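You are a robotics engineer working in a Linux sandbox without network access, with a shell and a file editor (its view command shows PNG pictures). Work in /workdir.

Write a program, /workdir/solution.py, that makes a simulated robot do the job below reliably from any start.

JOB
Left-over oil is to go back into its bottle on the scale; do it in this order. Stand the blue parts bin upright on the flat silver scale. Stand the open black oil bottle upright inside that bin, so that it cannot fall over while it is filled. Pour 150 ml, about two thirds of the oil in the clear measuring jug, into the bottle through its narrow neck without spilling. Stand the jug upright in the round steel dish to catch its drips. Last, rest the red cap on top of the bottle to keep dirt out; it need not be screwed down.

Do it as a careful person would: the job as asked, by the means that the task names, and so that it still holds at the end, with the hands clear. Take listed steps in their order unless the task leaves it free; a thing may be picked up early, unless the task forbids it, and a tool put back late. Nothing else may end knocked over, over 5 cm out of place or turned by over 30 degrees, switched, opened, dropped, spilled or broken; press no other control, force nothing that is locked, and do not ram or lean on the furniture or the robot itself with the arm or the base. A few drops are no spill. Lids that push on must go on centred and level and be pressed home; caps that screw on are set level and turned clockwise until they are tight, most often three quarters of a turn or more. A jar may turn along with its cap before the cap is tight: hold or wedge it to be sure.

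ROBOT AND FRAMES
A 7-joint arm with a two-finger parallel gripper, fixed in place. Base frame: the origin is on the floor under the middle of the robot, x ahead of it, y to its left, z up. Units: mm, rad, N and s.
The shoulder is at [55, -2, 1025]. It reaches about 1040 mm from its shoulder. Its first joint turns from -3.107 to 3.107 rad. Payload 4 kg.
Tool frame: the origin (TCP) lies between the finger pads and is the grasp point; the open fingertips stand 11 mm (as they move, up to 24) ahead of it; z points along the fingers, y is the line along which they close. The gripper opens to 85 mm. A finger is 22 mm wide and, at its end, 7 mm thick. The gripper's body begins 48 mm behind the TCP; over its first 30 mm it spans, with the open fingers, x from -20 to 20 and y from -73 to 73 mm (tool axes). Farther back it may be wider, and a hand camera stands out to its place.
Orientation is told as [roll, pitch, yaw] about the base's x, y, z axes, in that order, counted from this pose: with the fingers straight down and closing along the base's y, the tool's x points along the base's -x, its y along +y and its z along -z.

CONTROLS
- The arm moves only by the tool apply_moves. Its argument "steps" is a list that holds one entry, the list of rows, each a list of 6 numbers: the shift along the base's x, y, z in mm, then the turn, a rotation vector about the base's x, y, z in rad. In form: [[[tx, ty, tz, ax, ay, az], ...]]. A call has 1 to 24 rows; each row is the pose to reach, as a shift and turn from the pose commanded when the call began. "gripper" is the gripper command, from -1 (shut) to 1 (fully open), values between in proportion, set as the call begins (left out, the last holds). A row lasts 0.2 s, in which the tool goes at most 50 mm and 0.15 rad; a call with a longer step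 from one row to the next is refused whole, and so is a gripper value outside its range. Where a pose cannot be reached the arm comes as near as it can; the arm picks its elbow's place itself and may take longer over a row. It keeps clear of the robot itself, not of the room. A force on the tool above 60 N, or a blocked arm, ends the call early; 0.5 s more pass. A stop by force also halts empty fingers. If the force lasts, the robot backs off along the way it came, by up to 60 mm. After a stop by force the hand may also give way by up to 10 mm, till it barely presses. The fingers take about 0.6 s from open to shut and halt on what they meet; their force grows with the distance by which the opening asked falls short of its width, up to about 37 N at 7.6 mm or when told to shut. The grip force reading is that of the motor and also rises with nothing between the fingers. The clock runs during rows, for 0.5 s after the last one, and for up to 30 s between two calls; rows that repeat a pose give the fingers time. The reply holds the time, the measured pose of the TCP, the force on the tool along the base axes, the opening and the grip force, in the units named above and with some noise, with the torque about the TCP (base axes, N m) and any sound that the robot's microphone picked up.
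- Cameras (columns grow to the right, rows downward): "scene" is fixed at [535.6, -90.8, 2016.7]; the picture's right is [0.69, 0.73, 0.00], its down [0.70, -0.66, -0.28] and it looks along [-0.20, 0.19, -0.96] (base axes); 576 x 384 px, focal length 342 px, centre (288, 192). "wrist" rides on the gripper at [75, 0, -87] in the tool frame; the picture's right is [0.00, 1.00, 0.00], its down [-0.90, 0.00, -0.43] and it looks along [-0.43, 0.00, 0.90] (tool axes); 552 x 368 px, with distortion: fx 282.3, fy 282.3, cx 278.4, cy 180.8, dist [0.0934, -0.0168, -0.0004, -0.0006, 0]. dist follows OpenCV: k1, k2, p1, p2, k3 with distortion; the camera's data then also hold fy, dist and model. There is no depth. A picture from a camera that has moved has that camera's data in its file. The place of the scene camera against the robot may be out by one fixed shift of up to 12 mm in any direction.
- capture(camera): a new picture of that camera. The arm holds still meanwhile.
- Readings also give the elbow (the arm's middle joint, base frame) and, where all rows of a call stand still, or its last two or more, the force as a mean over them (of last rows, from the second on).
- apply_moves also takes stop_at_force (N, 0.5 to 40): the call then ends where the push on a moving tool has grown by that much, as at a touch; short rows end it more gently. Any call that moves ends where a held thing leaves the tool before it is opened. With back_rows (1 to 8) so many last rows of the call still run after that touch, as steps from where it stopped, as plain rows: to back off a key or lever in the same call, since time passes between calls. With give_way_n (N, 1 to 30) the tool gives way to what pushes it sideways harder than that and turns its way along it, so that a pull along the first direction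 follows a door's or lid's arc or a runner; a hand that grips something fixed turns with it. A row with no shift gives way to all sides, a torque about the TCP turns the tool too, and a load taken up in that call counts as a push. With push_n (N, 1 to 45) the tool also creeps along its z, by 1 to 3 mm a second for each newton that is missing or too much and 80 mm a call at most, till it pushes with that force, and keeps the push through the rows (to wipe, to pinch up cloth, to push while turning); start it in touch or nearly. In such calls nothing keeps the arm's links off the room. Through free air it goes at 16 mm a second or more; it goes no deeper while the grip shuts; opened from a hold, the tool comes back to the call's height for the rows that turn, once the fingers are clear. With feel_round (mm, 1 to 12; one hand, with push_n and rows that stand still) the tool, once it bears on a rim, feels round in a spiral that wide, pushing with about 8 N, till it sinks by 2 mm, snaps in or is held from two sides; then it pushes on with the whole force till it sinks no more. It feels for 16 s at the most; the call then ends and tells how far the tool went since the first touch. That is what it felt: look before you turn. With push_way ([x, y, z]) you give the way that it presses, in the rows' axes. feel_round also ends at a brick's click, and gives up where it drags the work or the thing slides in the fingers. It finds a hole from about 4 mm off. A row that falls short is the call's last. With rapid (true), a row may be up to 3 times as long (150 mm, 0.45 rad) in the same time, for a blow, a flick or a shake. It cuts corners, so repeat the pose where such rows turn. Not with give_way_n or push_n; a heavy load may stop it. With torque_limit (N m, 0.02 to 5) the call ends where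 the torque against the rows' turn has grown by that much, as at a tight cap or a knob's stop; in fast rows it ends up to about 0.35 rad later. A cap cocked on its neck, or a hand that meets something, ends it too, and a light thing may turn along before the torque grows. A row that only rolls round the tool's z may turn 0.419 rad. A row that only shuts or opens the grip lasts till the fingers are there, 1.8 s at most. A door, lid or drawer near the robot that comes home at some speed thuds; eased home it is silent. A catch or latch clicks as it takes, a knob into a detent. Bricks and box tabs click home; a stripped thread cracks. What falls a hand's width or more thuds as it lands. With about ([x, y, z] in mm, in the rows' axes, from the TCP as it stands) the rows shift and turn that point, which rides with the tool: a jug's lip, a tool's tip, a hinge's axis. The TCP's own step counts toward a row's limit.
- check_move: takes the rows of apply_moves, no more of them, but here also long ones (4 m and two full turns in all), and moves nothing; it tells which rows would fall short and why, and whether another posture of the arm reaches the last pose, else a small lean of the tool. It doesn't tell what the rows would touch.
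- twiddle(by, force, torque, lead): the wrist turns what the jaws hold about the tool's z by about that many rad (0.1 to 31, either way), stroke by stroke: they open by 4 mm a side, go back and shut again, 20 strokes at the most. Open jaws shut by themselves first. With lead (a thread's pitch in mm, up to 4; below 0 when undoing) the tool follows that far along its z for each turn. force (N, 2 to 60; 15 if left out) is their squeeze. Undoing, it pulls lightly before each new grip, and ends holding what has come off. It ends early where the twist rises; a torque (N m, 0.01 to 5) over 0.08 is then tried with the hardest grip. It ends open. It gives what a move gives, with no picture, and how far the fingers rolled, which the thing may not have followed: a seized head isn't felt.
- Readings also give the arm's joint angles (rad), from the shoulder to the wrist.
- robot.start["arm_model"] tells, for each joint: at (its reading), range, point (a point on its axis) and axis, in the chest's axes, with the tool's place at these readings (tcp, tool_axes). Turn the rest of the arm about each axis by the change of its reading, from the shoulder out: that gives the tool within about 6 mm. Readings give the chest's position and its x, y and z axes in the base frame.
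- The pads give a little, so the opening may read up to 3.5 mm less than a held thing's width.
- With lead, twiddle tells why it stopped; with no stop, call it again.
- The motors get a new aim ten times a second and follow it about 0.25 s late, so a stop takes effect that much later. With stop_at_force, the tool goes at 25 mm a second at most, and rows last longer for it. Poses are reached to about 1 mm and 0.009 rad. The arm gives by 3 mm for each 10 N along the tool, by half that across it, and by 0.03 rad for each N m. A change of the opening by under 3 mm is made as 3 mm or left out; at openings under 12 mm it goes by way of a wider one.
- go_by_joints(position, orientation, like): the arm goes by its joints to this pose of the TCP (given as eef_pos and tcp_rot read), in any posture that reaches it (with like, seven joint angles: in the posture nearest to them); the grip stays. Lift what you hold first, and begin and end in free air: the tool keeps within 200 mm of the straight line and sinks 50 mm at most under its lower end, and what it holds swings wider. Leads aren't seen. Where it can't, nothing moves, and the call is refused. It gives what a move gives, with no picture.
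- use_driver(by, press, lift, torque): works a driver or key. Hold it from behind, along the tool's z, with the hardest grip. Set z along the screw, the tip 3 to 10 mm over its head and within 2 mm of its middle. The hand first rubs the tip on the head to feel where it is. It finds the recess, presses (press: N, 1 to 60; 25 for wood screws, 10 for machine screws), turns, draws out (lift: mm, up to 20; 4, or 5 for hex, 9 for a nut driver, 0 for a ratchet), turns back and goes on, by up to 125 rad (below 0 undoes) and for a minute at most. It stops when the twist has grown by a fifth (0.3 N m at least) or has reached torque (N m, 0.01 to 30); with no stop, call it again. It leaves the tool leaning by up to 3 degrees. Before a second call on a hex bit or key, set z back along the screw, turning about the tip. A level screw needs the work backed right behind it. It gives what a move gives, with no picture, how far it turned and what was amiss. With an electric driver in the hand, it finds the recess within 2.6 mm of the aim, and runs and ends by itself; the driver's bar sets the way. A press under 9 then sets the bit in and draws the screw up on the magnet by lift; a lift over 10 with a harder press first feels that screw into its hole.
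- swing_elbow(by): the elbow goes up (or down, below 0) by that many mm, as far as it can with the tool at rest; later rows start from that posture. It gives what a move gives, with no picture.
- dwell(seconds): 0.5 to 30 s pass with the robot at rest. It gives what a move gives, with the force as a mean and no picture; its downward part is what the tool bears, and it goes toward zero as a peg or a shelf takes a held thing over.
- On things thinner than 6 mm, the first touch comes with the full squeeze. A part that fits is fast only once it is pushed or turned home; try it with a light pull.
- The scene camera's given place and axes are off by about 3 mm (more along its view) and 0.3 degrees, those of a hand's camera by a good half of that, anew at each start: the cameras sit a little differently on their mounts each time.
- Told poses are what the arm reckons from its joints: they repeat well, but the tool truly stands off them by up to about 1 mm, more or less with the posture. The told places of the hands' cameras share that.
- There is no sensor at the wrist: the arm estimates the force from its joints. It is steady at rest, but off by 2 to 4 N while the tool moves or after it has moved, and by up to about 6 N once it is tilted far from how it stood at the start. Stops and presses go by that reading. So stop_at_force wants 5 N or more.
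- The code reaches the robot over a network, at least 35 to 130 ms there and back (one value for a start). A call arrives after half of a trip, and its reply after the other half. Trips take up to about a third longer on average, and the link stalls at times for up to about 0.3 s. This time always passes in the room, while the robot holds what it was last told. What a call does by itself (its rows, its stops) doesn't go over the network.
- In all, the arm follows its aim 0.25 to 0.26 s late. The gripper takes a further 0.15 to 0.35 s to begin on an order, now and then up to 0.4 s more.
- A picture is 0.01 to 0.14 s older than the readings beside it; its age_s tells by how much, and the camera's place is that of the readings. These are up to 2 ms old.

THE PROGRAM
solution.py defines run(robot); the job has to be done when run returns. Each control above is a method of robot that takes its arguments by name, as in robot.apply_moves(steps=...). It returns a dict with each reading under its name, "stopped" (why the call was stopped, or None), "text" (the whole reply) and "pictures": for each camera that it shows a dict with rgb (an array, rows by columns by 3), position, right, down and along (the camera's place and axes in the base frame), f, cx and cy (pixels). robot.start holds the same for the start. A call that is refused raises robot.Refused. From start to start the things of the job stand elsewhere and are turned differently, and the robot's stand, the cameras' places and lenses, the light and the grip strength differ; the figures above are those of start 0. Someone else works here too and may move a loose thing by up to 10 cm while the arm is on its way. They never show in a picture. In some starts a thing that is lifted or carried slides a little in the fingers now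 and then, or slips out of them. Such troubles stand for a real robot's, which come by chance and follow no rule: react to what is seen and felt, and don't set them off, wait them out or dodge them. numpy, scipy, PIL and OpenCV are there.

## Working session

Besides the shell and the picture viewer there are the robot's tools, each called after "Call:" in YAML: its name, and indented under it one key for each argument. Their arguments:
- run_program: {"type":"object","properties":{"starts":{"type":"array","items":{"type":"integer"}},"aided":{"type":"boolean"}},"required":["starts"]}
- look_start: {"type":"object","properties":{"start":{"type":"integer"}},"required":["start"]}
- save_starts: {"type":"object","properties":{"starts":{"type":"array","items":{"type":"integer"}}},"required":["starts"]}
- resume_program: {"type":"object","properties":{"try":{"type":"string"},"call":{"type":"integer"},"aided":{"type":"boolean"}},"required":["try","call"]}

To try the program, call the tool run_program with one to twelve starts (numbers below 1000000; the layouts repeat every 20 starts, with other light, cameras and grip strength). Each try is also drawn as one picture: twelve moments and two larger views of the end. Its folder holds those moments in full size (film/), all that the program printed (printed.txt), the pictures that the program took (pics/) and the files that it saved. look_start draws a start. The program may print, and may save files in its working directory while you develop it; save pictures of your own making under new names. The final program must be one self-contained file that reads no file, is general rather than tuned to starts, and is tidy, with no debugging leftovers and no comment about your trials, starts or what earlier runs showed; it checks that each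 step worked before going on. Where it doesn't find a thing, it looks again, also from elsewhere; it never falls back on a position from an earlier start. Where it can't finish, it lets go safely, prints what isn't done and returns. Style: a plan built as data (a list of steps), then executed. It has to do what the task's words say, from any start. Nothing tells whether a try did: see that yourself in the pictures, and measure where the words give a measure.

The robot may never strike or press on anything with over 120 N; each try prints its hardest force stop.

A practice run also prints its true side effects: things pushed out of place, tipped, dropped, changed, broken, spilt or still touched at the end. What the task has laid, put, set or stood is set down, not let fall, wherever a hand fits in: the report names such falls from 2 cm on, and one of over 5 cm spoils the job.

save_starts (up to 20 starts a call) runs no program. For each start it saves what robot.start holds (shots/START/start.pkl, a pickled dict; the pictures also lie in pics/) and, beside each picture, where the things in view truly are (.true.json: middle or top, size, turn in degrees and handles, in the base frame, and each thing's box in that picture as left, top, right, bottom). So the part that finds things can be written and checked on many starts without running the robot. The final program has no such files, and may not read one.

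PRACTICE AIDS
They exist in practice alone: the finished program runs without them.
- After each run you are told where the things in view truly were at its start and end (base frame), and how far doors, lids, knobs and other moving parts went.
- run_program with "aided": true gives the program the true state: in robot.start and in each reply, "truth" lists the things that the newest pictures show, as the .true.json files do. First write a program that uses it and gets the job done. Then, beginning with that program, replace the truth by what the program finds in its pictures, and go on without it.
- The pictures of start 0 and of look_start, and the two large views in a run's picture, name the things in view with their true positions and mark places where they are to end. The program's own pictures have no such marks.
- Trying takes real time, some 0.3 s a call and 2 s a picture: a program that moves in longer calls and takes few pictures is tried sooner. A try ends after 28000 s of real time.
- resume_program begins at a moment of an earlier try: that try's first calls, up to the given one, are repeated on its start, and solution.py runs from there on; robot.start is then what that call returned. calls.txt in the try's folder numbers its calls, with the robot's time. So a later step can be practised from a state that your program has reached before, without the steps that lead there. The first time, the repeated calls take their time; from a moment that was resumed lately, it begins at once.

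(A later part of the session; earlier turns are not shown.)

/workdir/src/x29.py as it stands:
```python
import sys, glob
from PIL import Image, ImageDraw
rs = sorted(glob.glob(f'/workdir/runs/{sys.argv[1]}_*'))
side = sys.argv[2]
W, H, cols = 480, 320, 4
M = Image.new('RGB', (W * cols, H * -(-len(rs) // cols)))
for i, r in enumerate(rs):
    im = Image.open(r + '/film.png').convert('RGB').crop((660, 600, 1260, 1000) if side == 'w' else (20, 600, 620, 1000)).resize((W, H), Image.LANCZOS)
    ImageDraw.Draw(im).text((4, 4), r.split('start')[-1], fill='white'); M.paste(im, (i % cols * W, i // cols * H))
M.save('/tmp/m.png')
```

Call:
run_program:
  starts: [529604,88362,973415,236178,654290,411937,709851,362045,887526,191763]

```text
start 529604: the program ran to its end; ended at 666 s after 321 calls; force stops 0; side effects: none; picture: runs/061_start529604/film.png
truly, at the start (base frame, mm): parts bin middle [106.0, 417.0, 922.0], turned -45.0 degrees; kitchen scale pan top [274.0, 288.0, 878.0], turned -45.0 degrees; motor oil bottle middle [361.0, 106.0, 971.0], turned -45.0 degrees; tub top [106.0, 417.0, 864.0], turned -45.0 degrees; measuring jug middle [527.0, 11.0, 932.0], turned -45.0 degrees; dish top [651.0, -141.0, 874.0], turned -45.0 degrees; lid middle [481.0, 198.0, 871.0], turned -45.0 degrees; kitchen scale tare button middle [240.0, 176.0, 879.0], slid to -0.0 (shut 0.0, open 2.0); steel parts dish middle [651.0, -141.0, 881.0], turned -45.0 degrees; kitchen scale middle [262.0, 276.0, 869.0], turned -45.0 degrees
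truly, at the end (base frame, mm): parts bin middle [284.0, 297.0, 940.0], turned -135.0 degrees; motor oil bottle middle [283.0, 296.0, 993.0], turned 135.0 degrees; measuring jug middle [652.0, -154.0, 946.0], turned -78.0 degrees; lid middle [283.0, 296.0, 1100.0], turned -45.0 degrees; kitchen scale middle [262.0, 276.0, 869.0], turned -45.0 degrees; kitchen scale tare button middle [240.0, 176.0, 879.0], slid to -0.0 (shut 0.0, open 2.0); worn shaft seal middle [481.0, 529.0, 912.0], turned -45.0 degrees
truly, parts that move: kitchen scale tare button slides from 0 (shut) to 2 (open) mm: -0 at the start, -0 to -0 on the way, -0 at the end; shaft seal box lid turns from 0 (shut) to 150 (open) degrees: -0 at the start, -0 to -0 on the way, -0 at the end; bearing box lid turns from 0 (shut) to 150 (open) degrees: -0 at the start, -0 to -0 on the way, -0 at the end; repair kit box lid turns from 0 (shut) to 150 (open) degrees: -0 at the start, -0 to -0 on the way, -0 at the end; upper puller jaw turns from -6 (shut) to 28 (open) degrees: 21 at the start, 21 to 21 on the way, 21 at the end; front puller jaw turns from -6 (shut) to 28 (open) degrees: -0.3 at the start, -0.3 to -0.3 on the way, -0.3 at the end; puller screw turns from -14400 (shut) to 480 (open) degrees: -0 at the start, -0 to -0 on the way, -0 at the end; puller spindle slides from -60 (shut) to 2 (open) mm: 0 at the start, 0 to 0 on the way, 0 at the end
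Poured 148 ml by the scale.
All steps are done.

start 88362: the program ran to its end; ended at 894 s after 422 calls; force stops 0; side effects: none; picture: runs/061_start88362/film.png
truly, at the start (base frame, mm): parts bin middle [177.0, 417.0, 922.0], turned -45.0 degrees; kitchen scale pan top [345.0, 288.0, 878.0], turned -45.0 degrees; motor oil bottle middle [431.0, 106.0, 971.0], turned -45.0 degrees; tub top [177.0, 417.0, 864.0], turned -45.0 degrees; measuring jug middle [597.0, 11.0, 932.0], turned -45.0 degrees; dish top [721.0, -141.0, 874.0], turned -45.0 degrees; lid middle [552.0, 198.0, 871.0], turned -45.0 degrees; kitchen scale tare button middle [310.0, 176.0, 879.0], slid to -0.0 (shut 0.0, open 2.0); kitchen scale middle [332.0, 276.0, 869.0], turned -45.0 degrees; steel parts dish middle [721.0, -141.0, 881.0], turned -45.0 degrees
truly, at the end (base frame, mm): parts bin middle [348.0, 304.0, 940.0], turned -135.0 degrees; motor oil bottle middle [348.0, 302.0, 993.0], turned 134.0 degrees; measuring jug middle [724.0, -153.0, 946.0], turned -77.0 degrees; dish top [721.0, -141.0, 874.0], turned -45.0 degrees; lid middle [348.0, 302.0, 1100.0], turned -46.0 degrees; kitchen scale middle [332.0, 276.0, 869.0], turned -45.0 degrees; kitchen scale tare button middle [310.0, 176.0, 879.0], slid to -0.0 (shut 0.0, open 2.0); worn shaft seal middle [552.0, 529.0, 912.0], turned -45.0 degrees
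truly, parts that move: kitchen scale tare button slides from 0 (shut) to 2 (open) mm: -0 at the start, -0 to -0 on the way, -0 at the end; front puller jaw turns from -6 (shut) to 28 (open) degrees: -0.3 at the start, -0.3 to -0.3 on the way, -0.3 at the end; puller spindle slides from -60 (shut) to 2 (open) mm: 0 at the start, 0 to 0 on the way, 0 at the end; shaft seal box lid turns from 0 (shut) to 150 (open) degrees: -0 at the start, -0 to -0 on the way, -0 at the end; bearing box lid turns from 0 (shut) to 150 (open) degrees: -0 at the start, -0 to -0 on the way, -0 at the end; repair kit box lid turns from 0 (shut) to 150 (open) degrees: -0 at the start, -0 to -0 on the way, -0 at the end; puller screw turns from -14400 (shut) to 480 (open) degrees: -0 at the start, -0 to -0 on the way, -0 at the end
Poured 149 ml by the scale.
All steps are done.

start 973415: the program ran to its end; ended at 735 s after 351 calls; force stops 0; side effects: none; picture: runs/061_start973415/film.png
truly, at the start (base frame, mm): parts bin middle [247.0, 417.0, 922.0], turned -45.0 degrees; kitchen scale pan top [416.0, 288.0, 878.0], turned -45.0 degrees; motor oil bottle middle [502.0, 106.0, 971.0], turned -45.0 degrees; tub top [247.0, 417.0, 864.0], turned -45.0 degrees; measuring jug middle [668.0, 11.0, 932.0], turned -45.0 degrees; dish top [792.0, -141.0, 874.0], turned -45.0 degrees; lid middle [622.0, 198.0, 871.0], turned -45.0 degrees; kitchen scale tare button middle [381.0, 176.0, 879.0], slid to -0.0 (shut 0.0, open 2.0); steel parts dish middle [792.0, -141.0, 881.0], turned -45.0 degrees; kitchen scale middle [403.0, 276.0, 869.0], turned -45.0 degrees
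truly, at the end (base frame, mm): parts bin middle [419.0, 304.0, 940.0], turned -135.0 degrees; motor oil bottle middle [419.0, 305.0, 993.0], turned -46.0 degrees; measuring jug middle [792.0, -153.0, 946.0], turned -99.0 degrees; dish top [792.0, -141.0, 874.0], turned -45.0 degrees; lid middle [419.0, 305.0, 1100.0], turned -45.0 degrees; kitchen scale middle [403.0, 276.0, 869.0], turned -45.0 degrees; kitchen scale tare button middle [381.0, 176.0, 879.0], slid to -0.0 (shut 0.0, open 2.0); worn shaft seal middle [623.0, 529.0, 912.0], turned -45.0 degrees
truly, parts that move: kitchen scale tare button slides from 0 (shut) to 2 (open) mm: -0 at the start, -0 to -0 on the way, -0 at the end; repair kit box lid turns from 0 (shut) to 150 (open) degrees: -0 at the start, -0 to -0 on the way, -0 at the end; bearing box lid turns from 0 (shut) to 150 (open) degrees: -0 at the start, -0 to -0 on the way, -0 at the end; front puller jaw turns from -6 (shut) to 28 (open) degrees: -0.3 at the start, -0.3 to -0.3 on the way, -0.3 at the end; puller spindle slides from -60 (shut) to 2 (open) mm: 0 at the start, 0 to 0 on the way, 0 at the end; shaft seal box lid turns from 0 (shut) to 150 (open) degrees: -0 at the start, -0 to -0 on the way, -0 at the end; ratchet lever turns from -25 (shut) to 25 (open) degrees: -25 at the start, -25 to -25 on the way, -25 at the end
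Poured 152 ml by the scale.
All steps are done.

start 236178: the program ran to its end; ended at 990 s after 451 calls; force stops 0; side effects: none; picture: runs/061_start236178/film.png
truly, at the start (base frame, mm): parts bin middle [212.0, 523.0, 922.0], turned -45.0 degrees; kitchen scale pan top [380.0, 395.0, 878.0], turned -45.0 degrees; motor oil bottle middle [467.0, 212.0, 971.0], turned -45.0 degrees; tub top [212.0, 523.0, 864.0], turned -45.0 degrees; measuring jug middle [633.0, 117.0, 932.0], turned -45.0 degrees; dish top [757.0, -35.0, 874.0], turned -45.0 degrees; lid middle [587.0, 304.0, 871.0], turned -45.0 degrees; kitchen scale tare button middle [346.0, 282.0, 879.0], slid to -0.0 (shut 0.0, open 2.0)
truly, at the end (base frame, mm): parts bin middle [382.0, 412.0, 940.0], turned -135.0 degrees; motor oil bottle middle [381.0, 411.0, 993.0], turned -21.0 degrees; measuring jug middle [748.0, -40.0, 946.0], turned -139.0 degrees; dish top [757.0, -35.0, 874.0], turned -45.0 degrees; lid middle [381.0, 411.0, 1100.0], turned -75.0 degrees; kitchen scale middle [368.0, 382.0, 869.0], turned -45.0 degrees; kitchen scale tare button middle [346.0, 282.0, 879.0], slid to -0.0 (shut 0.0, open 2.0); worn shaft seal middle [587.0, 635.0, 912.0], turned -45.0 degrees
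truly, parts that move: kitchen scale tare button slides from 0 (shut) to 2 (open) mm: -0 at the start, -0 to -0 on the way, -0 at the end; shaft seal box lid turns from 0 (shut) to 150 (open) degrees: -0 at the start, -0 to -0 on the way, -0 at the end; repair kit box lid turns from 0 (shut) to 150 (open) degrees: -0 at the start, -0 to -0 on the way, -0 at the end; bearing box lid turns from 0 (shut) to 150 (open) degrees: -0 at the start, -0 to -0 on the way, -0 at the end; upper puller jaw turns from -6 (shut) to 28 (open) degrees: 21 at the start, 21 to 21 on the way, 21 at the end; front puller jaw turns from -6 (shut) to 28 (open) degrees: -0.3 at the start, -0.3 to -0.3 on the way, -0.3 at the end; puller spindle slides from -60 (shut) to 2 (open) mm: 0 at the start, 0 to 0 on the way, 0 at the end
Could not yet pour 150 ml of oil into the bottle: found no way to pour.
Poured 154 ml by the scale.
All steps are done.

start 654290: the program ran to its end; ended at 634 s after 308 calls; force stops 0; side effects: none; picture: runs/061_start654290/film.png
truly, at the start (base frame, mm): parts bin middle [212.0, 453.0, 922.0], turned -45.0 degrees; kitchen scale pan top [380.0, 324.0, 878.0], turned -45.0 degrees; motor oil bottle middle [467.0, 141.0, 971.0], turned -45.0 degrees; tub top [212.0, 453.0, 864.0], turned -45.0 degrees; measuring jug middle [633.0, 46.0, 932.0], turned -45.0 degrees; dish top [757.0, -106.0, 874.0], turned -45.0 degrees; lid middle [587.0, 233.0, 871.0], turned -45.0 degrees; kitchen scale tare button middle [346.0, 211.0, 879.0], slid to -0.0 (shut 0.0, open 2.0); kitchen scale middle [368.0, 311.0, 869.0], turned -45.0 degrees
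truly, at the end (base frame, mm): parts bin middle [383.0, 338.0, 940.0], turned -136.0 degrees; motor oil bottle middle [382.0, 338.0, 993.0], turned -20.0 degrees; measuring jug middle [762.0, -117.0, 946.0], turned -58.0 degrees; dish top [757.0, -106.0, 874.0], turned -45.0 degrees; lid middle [382.0, 338.0, 1100.0], turned -66.0 degrees; kitchen scale middle [368.0, 311.0, 869.0], turned -45.0 degrees; kitchen scale tare button middle [346.0, 211.0, 879.0], slid to -0.0 (shut 0.0, open 2.0)
truly, parts that move: kitchen scale tare button slides from 0 (shut) to 2 (open) mm: -0 at the start, -0 to -0 on the way, -0 at the end; front puller jaw turns from -6 (shut) to 28 (open) degrees: -0.3 at the start, -0.3 to -0.3 on the way, -0.3 at the end; puller spindle slides from -60 (shut) to 2 (open) mm: 0 at the start, 0 to 0 on the way, 0 at the end; shaft seal box lid turns from 0 (shut) to 150 (open) degrees: -0 at the start, -0 to -0 on the way, -0 at the end; bearing box lid turns from 0 (shut) to 150 (open) degrees: -0 at the start, -0 to -0 on the way, -0 at the end; repair kit box lid turns from 0 (shut) to 150 (open) degrees: -0 at the start, -0 to -0 on the way, -0 at the end; puller screw turns from -14400 (shut) to 480 (open) degrees: -0 at the start, -0 to -0 on the way, -0 at the end; upper puller jaw turns from -6 (shut) to 28 (open) degrees: 21 at the start, 21 to 21 on the way, 21 at the end
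Poured 151 ml by the scale.
All steps are done.

start 411937: the program ran to its end; ended at 758 s after 367 calls; force stops 0; side effects: none; picture: runs/061_start411937/film.png
truly, at the start (base frame, mm): parts bin middle [570.0, 170.0, 922.0], turned -90.0 degrees; kitchen scale pan top [598.0, -40.0, 878.0], turned -90.0 degrees; motor oil bottle middle [530.0, -230.0, 971.0], turned -90.0 degrees; tub top [570.0, 170.0, 864.0], turned -90.0 degrees; measuring jug middle [580.0, -415.0, 932.0], turned -90.0 degrees; dish top [560.0, -610.0, 874.0], turned -90.0 degrees; lid middle [680.0, -250.0, 871.0], turned -90.0 degrees; kitchen scale middle [580.0, -40.0, 869.0], turned -90.0 degrees; kitchen scale tare button middle [494.0, -95.0, 879.0], slid to -0.0 (shut 0.0, open 2.0); long nut driver middle [675.0, 326.0, 871.0], turned -90.0 degrees
truly, at the end (base frame, mm): parts bin middle [612.0, -29.0, 940.0], turned 180.0 degrees; motor oil bottle middle [611.0, -28.0, 993.0], turned -65.0 degrees; measuring jug middle [550.0, -617.0, 946.0], turned -139.0 degrees; dish top [560.0, -610.0, 874.0], turned -90.0 degrees; lid middle [611.0, -28.0, 1100.0], turned -110.0 degrees; kitchen scale middle [580.0, -40.0, 869.0], turned -90.0 degrees; kitchen scale tare button middle [494.0, -95.0, 879.0], slid to -0.0 (shut 0.0, open 2.0)
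truly, parts that move: kitchen scale tare button slides from 0 (shut) to 2 (open) mm: -0 at the start, -0 to -0 on the way, -0 at the end; repair kit box lid turns from 0 (shut) to 150 (open) degrees: -0 at the start, -0 to -0 on the way, -0 at the end; bearing box lid turns from 0 (shut) to 150 (open) degrees: -0 at the start, -0 to -0 on the way, -0 at the end; front puller jaw turns from -6 (shut) to 28 (open) degrees: -0.3 at the start, -0.3 to -0.3 on the way, -0.3 at the end; puller spindle slides from -60 (shut) to 2 (open) mm: 0 at the start, 0 to 0 on the way, 0 at the end; rear puller jaw turns from -6 (shut) to 28 (open) degrees: -0 at the start, -0 to -0 on the way, -0 at the end; shaft seal box lid turns from 0 (shut) to 150 (open) degrees: -0 at the start, -0 to -0 on the way, -0 at the end
Poured 157 ml by the scale.
All steps are done.

start 709851: the program ran to its end; ended at 817 s after 395 calls; force stops 0; side effects: none; picture: runs/061_start709851/film.png
truly, at the start (base frame, mm): parts bin middle [283.0, 453.0, 922.0], turned -45.0 degrees; kitchen scale pan top [451.0, 324.0, 878.0], turned -45.0 degrees; motor oil bottle middle [537.0, 141.0, 971.0], turned -45.0 degrees; tub top [283.0, 453.0, 864.0], turned -45.0 degrees; measuring jug middle [703.0, 46.0, 932.0], turned -45.0 degrees; dish top [827.0, -106.0, 874.0], turned -45.0 degrees; lid middle [658.0, 233.0, 871.0], turned -45.0 degrees; kitchen scale tare button middle [416.0, 211.0, 879.0], slid to -0.0 (shut 0.0, open 2.0); kitchen scale middle [438.0, 311.0, 869.0], turned -45.0 degrees
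truly, at the end (base frame, mm): parts bin middle [453.0, 343.0, 940.0], turned -135.0 degrees; motor oil bottle middle [452.0, 345.0, 993.0], turned -45.0 degrees; measuring jug middle [825.0, -114.0, 946.0], turned -79.0 degrees; dish top [827.0, -106.0, 874.0], turned -45.0 degrees; lid middle [452.0, 345.0, 1100.0], turned -45.0 degrees; kitchen scale middle [438.0, 311.0, 869.0], turned -45.0 degrees; kitchen scale tare button middle [416.0, 211.0, 879.0], slid to -0.0 (shut 0.0, open 2.0)
truly, parts that move: kitchen scale tare button slides from 0 (shut) to 2 (open) mm: -0 at the start, -0 to -0 on the way, -0 at the end; front puller jaw turns from -6 (shut) to 28 (open) degrees: -0.3 at the start, -0.3 to -0.3 on the way, -0.3 at the end; puller spindle slides from -60 (shut) to 2 (open) mm: 0 at the start, 0 to 0 on the way, 0 at the end; shaft seal box lid turns from 0 (shut) to 150 (open) degrees: -0 at the start, -0 to -0 on the way, -0 at the end; bearing box lid turns from 0 (shut) to 150 (open) degrees: -0 at the start, -0 to -0 on the way, -0 at the end; repair kit box lid turns from 0 (shut) to 150 (open) degrees: -0 at the start, -0 to -0 on the way, -0 at the end; rear puller jaw turns from -6 (shut) to 28 (open) degrees: -0 at the start, -0 to -0 on the way, -0 at the end; puller screw turns from -14400 (shut) to 480 (open) degrees: -0 at the start, -0 to -0 on the way, -0 at the end
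Poured 151 ml by the scale.
All steps are done.

start 362045: the program ran to its end; ended at 813 s after 382 calls; force stops 0; side effects: none; picture: runs/061_start362045/film.png
truly, at the start (base frame, mm): parts bin middle [177.0, 559.0, 922.0], turned -45.0 degrees; kitchen scale pan top [345.0, 430.0, 878.0], turned -45.0 degrees; motor oil bottle middle [431.0, 247.0, 971.0], turned -45.0 degrees; tub top [177.0, 559.0, 864.0], turned -45.0 degrees; measuring jug middle [597.0, 152.0, 932.0], turned -45.0 degrees; dish top [721.0, 0.0, 874.0], turned -45.0 degrees; lid middle [552.0, 339.0, 871.0], turned -45.0 degrees; kitchen scale tare button middle [310.0, 317.0, 879.0], slid to -0.0 (shut 0.0, open 2.0); steel parts dish middle [721.0, 0.0, 881.0], turned -45.0 degrees
truly, at the end (base frame, mm): parts bin middle [346.0, 446.0, 940.0], turned -135.0 degrees; motor oil bottle middle [346.0, 447.0, 993.0], turned 134.0 degrees; measuring jug middle [729.0, -9.0, 946.0], turned -60.0 degrees; dish top [721.0, 0.0, 874.0], turned -45.0 degrees; lid middle [346.0, 447.0, 1100.0], turned -45.0 degrees; kitchen scale middle [332.0, 417.0, 869.0], turned -45.0 degrees; kitchen scale tare button middle [310.0, 317.0, 879.0], slid to -0.0 (shut 0.0, open 2.0); worn shaft seal middle [552.0, 670.0, 912.0], turned -45.0 degrees
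truly, parts that move: kitchen scale tare button slides from 0 (shut) to 2 (open) mm: -0 at the start, -0 to -0 on the way, -0 at the end; shaft seal box lid turns from 0 (shut) to 150 (open) degrees: -0 at the start, -0 to -0 on the way, -0 at the end; bearing box lid turns from 0 (shut) to 150 (open) degrees: -0 at the start, -0 to -0 on the way, -0 at the end; repair kit box lid turns from 0 (shut) to 150 (open) degrees: -0 at the start, -0 to -0 on the way, -0 at the end; upper puller jaw turns from -6 (shut) to 28 (open) degrees: 21 at the start, 21 to 21 on the way, 21 at the end; front puller jaw turns from -6 (shut) to 28 (open) degrees: -0.3 at the start, -0.3 to -0.3 on the way, -0.3 at the end; puller spindle slides from -60 (shut) to 2 (open) mm: 0 at the start, 0 to 0 on the way, 0 at the end; rear puller jaw turns from -6 (shut) to 28 (open) degrees: -0 at the start, -0 to -0 on the way, -0 at the end
Could not yet rest the cap on the bottle: the arm stopped: stopped in row 6: the held thing left the tool; the commanded pose is now the measured one.
Poured 154 ml by the scale.
All steps are done.

start 887526: the program ran to its end; ended at 632 s after 307 calls; force stops 0; side effects: none; picture: runs/061_start887526/film.png
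truly, at the start (base frame, mm): parts bin middle [212.0, 453.0, 922.0], turned -45.0 degrees; kitchen scale pan top [380.0, 324.0, 878.0], turned -45.0 degrees; motor oil bottle middle [467.0, 141.0, 971.0], turned -45.0 degrees; tub top [212.0, 453.0, 864.0], turned -45.0 degrees; measuring jug middle [633.0, 46.0, 932.0], turned -45.0 degrees; dish top [757.0, -106.0, 874.0], turned -45.0 degrees; lid middle [587.0, 233.0, 871.0], turned -45.0 degrees; kitchen scale tare button middle [346.0, 211.0, 879.0], slid to -0.0 (shut 0.0, open 2.0); kitchen scale middle [368.0, 311.0, 869.0], turned -45.0 degrees
truly, at the end (base frame, mm): parts bin middle [389.0, 333.0, 940.0], turned -135.0 degrees; motor oil bottle middle [389.0, 333.0, 993.0], turned -46.0 degrees; measuring jug middle [764.0, -117.0, 946.0], turned -57.0 degrees; dish top [757.0, -106.0, 874.0], turned -45.0 degrees; lid middle [389.0, 333.0, 1100.0], turned -45.0 degrees; kitchen scale middle [368.0, 311.0, 869.0], turned -45.0 degrees; kitchen scale tare button middle [346.0, 211.0, 879.0], slid to -0.0 (shut 0.0, open 2.0); worn shaft seal middle [587.0, 564.0, 912.0], turned -45.0 degrees
truly, parts that move: kitchen scale tare button slides from 0 (shut) to 2 (open) mm: -0 at the start, -0 to -0 on the way, -0 at the end; repair kit box lid turns from 0 (shut) to 150 (open) degrees: -0 at the start, -0 to -0 on the way, -0 at the end; bearing box lid turns from 0 (shut) to 150 (open) degrees: -0 at the start, -0 to -0 on the way, -0 at the end; front puller jaw turns from -6 (shut) to 28 (open) degrees: -0.3 at the start, -0.3 to -0.3 on the way, -0.3 at the end; puller spindle slides from -60 (shut) to 2 (open) mm: 0 at the start, 0 to 0 on the way, 0 at the end; rear puller jaw turns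 from -6 (shut) to 28 (open) degrees: -0 at the start, -0 to -0 on the way, -0 at the end; shaft seal box lid turns from 0 (shut) to 150 (open) degrees: -0 at the start, -0 to -0 on the way, -0 at the end; puller screw turns from -14400 (shut) to 480 (open) degrees: -0 at the start, -0 to -0 on the way, -0 at the end
Poured 148 ml by the scale.
All steps are done.

start 191763: the program ran to its end; ended at 608 s after 306 calls; force stops 0; side effects: none; picture: runs/061_start191763/film.png
truly, at the start (base frame, mm): parts bin middle [106.0, 417.0, 922.0], turned -45.0 degrees; kitchen scale pan top [274.0, 288.0, 878.0], turned -45.0 degrees; motor oil bottle middle [361.0, 106.0, 971.0], turned -45.0 degrees; tub top [106.0, 417.0, 864.0], turned -45.0 degrees; measuring jug middle [527.0, 11.0, 932.0], turned -45.0 degrees; dish top [651.0, -141.0, 874.0], turned -45.0 degrees; lid middle [481.0, 198.0, 871.0], turned -45.0 degrees; kitchen scale tare button middle [240.0, 176.0, 879.0], slid to -0.0 (shut 0.0, open 2.0); steel parts dish middle [651.0, -141.0, 881.0], turned -45.0 degrees; kitchen scale middle [262.0, 276.0, 869.0], turned -45.0 degrees
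truly, at the end (base frame, mm): parts bin middle [278.0, 304.0, 940.0], turned -135.0 degrees; motor oil bottle middle [279.0, 304.0, 993.0], turned -45.0 degrees; measuring jug middle [653.0, -155.0, 946.0], turned -79.0 degrees; dish top [651.0, -141.0, 874.0], turned -45.0 degrees; lid middle [279.0, 304.0, 1100.0], turned -46.0 degrees; kitchen scale middle [262.0, 276.0, 869.0], turned -45.0 degrees; kitchen scale tare button middle [240.0, 176.0, 879.0], slid to -0.0 (shut 0.0, open 2.0); worn shaft seal middle [481.0, 529.0, 912.0], turned -45.0 degrees
truly, parts that move: kitchen scale tare button slides from 0 (shut) to 2 (open) mm: -0 at the start, -0 to -0 on the way, -0 at the end; front puller jaw turns from -6 (shut) to 28 (open) degrees: -0.3 at the start, -0.3 to -0.3 on the way, -0.3 at the end; puller spindle slides from -60 (shut) to 2 (open) mm: 0 at the start, 0 to 0 on the way, 0 at the end; rear puller jaw turns from -6 (shut) to 28 (open) degrees: -0 at the start, -0 to -0 on the way, -0 at the end; shaft seal box lid turns from 0 (shut) to 150 (open) degrees: -0 at the start, -0 to -0 on the way, -0 at the end; bearing box lid turns from 0 (shut) to 150 (open) degrees: -0 at the start, -0 to -0 on the way, -0 at the end; repair kit box lid turns from 0 (shut) to 150 (open) degrees: -0 at the start, -0 to -0 on the way, -0 at the end; puller screw turns from -14400 (shut) to 480 (open) degrees: -0 at the start, -0 to -0 on the way, -0 at the end
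Poured 154 ml by the scale.
All steps are done.
```

```bash
cd /workdir/src && python x29.py 061 w && cp /tmp/m.png /tmp/w.png && python - <<'E'
import glob
from PIL import Image, ImageDraw
rs=sorted(glob.glob('/workdir/runs/060_*'))+sorted(glob.glob('/workdir/runs/061_*')); W,H=384,256
M=Image.new('RGB',(W*5,H*4))
for i,r in enumerate(rs):
    im=Image.open(sorted(glob.glob(r+'/film/*.png'))[-1]).convert('RGB').resize((W,H),Image.LANCZOS); ImageDraw.Draw(im).text((4,4),r.split('start')[-1],fill='yellow'); M.paste(im,(i%5*W,i//5*H))
M.save('/tmp/s.png')
E
ls ../runs/061_start362045/pics | grep png | tail -24 | tr '\n' ' '; cmp ../solution.py final_v5.py.txt && echo same
```

```text
298_wrist.png 309_wrist.png 321_wrist.png 328_wrist.png 332_scene.png 336_scene.png 347_wrist.png 348_scene.png 352_wrist.png 356_wrist.png 360_wrist.png 364_wrist.png 370_wrist.png 372_wrist.png 380_scene.png 384_wrist.png 388_wrist.png 392_wrist.png 396_wrist.png 402_wrist.png 404_wrist.png 409_scene.png 413_scene.png 424_wrist.png same
```

View /tmp/w.png

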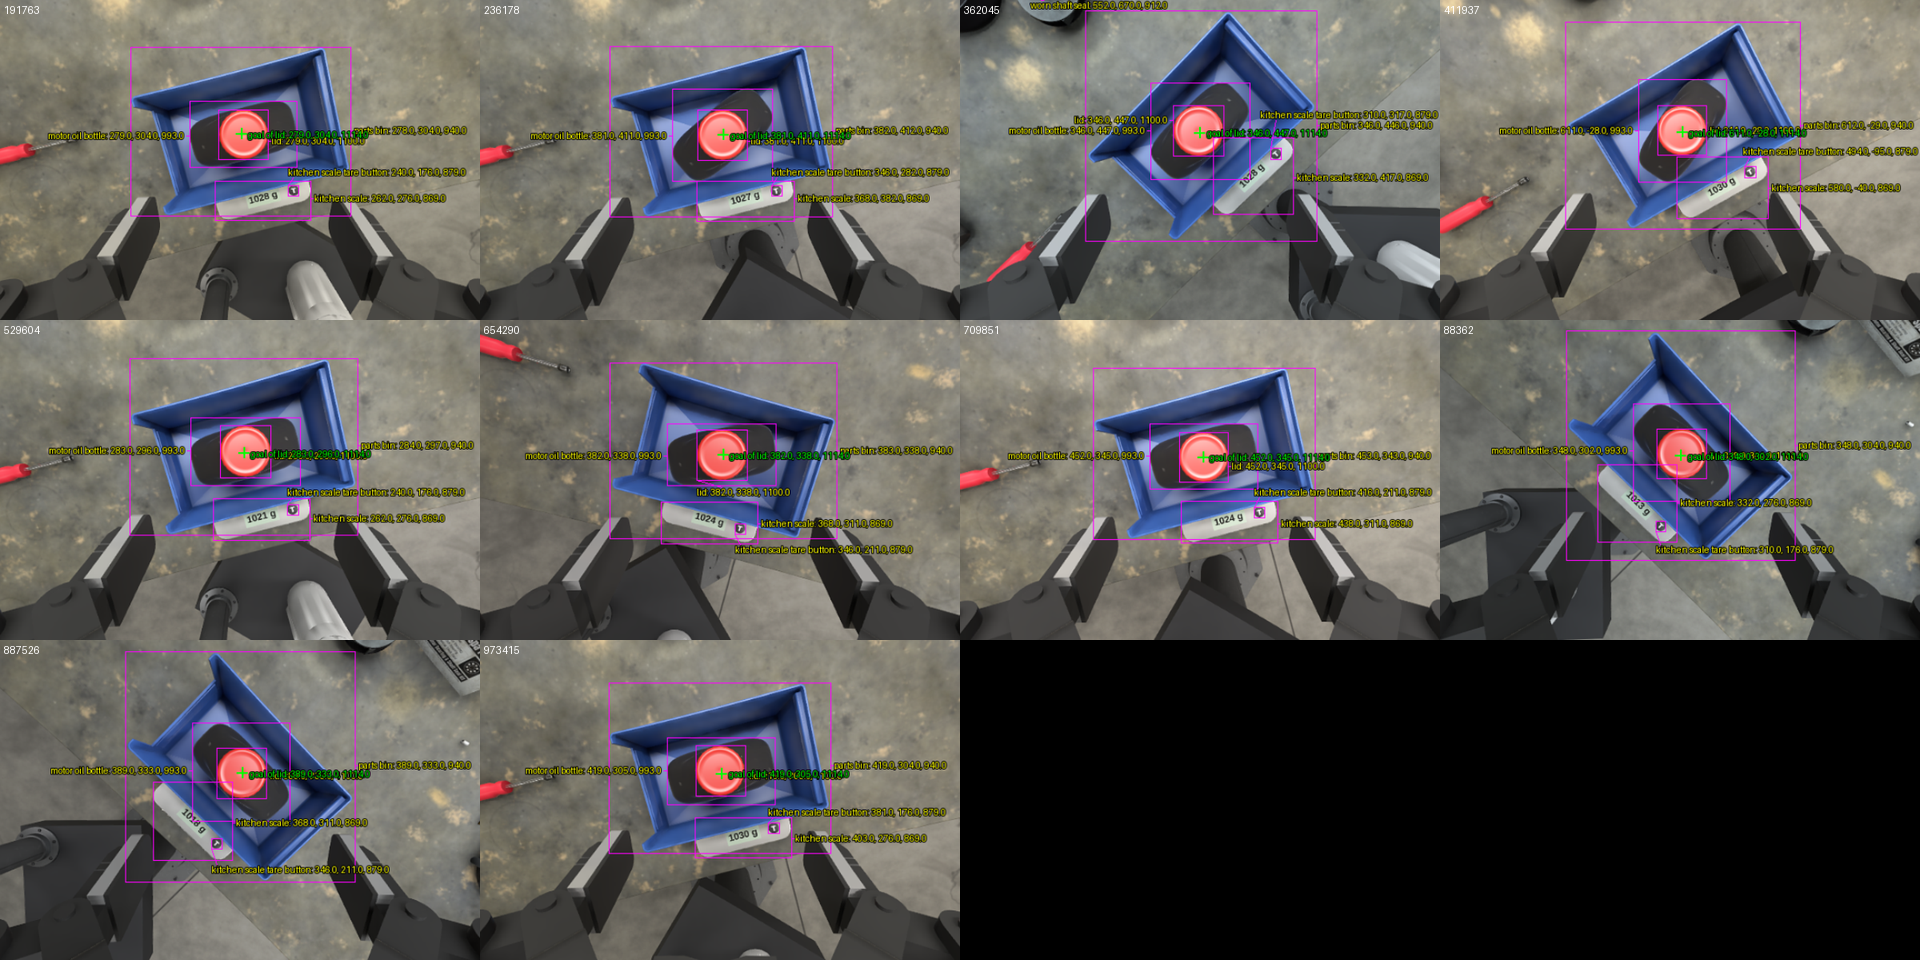

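View /tmp/s.png

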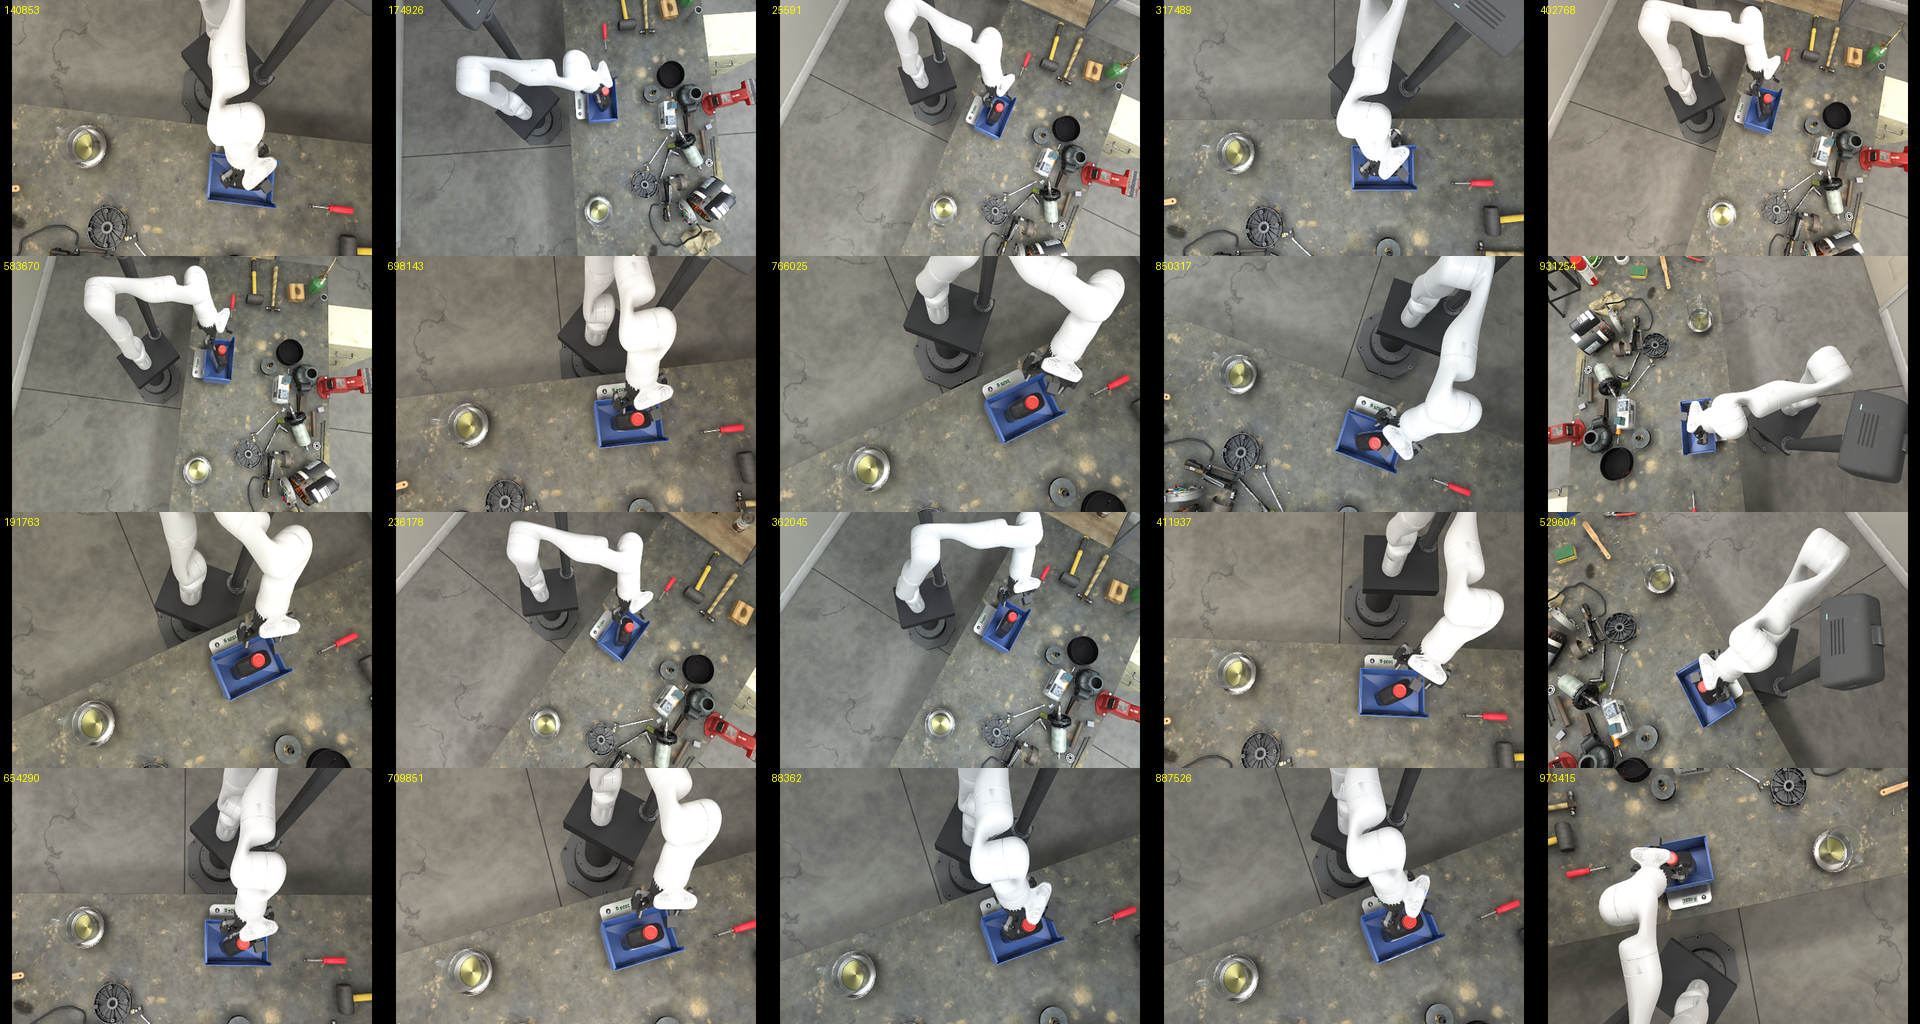

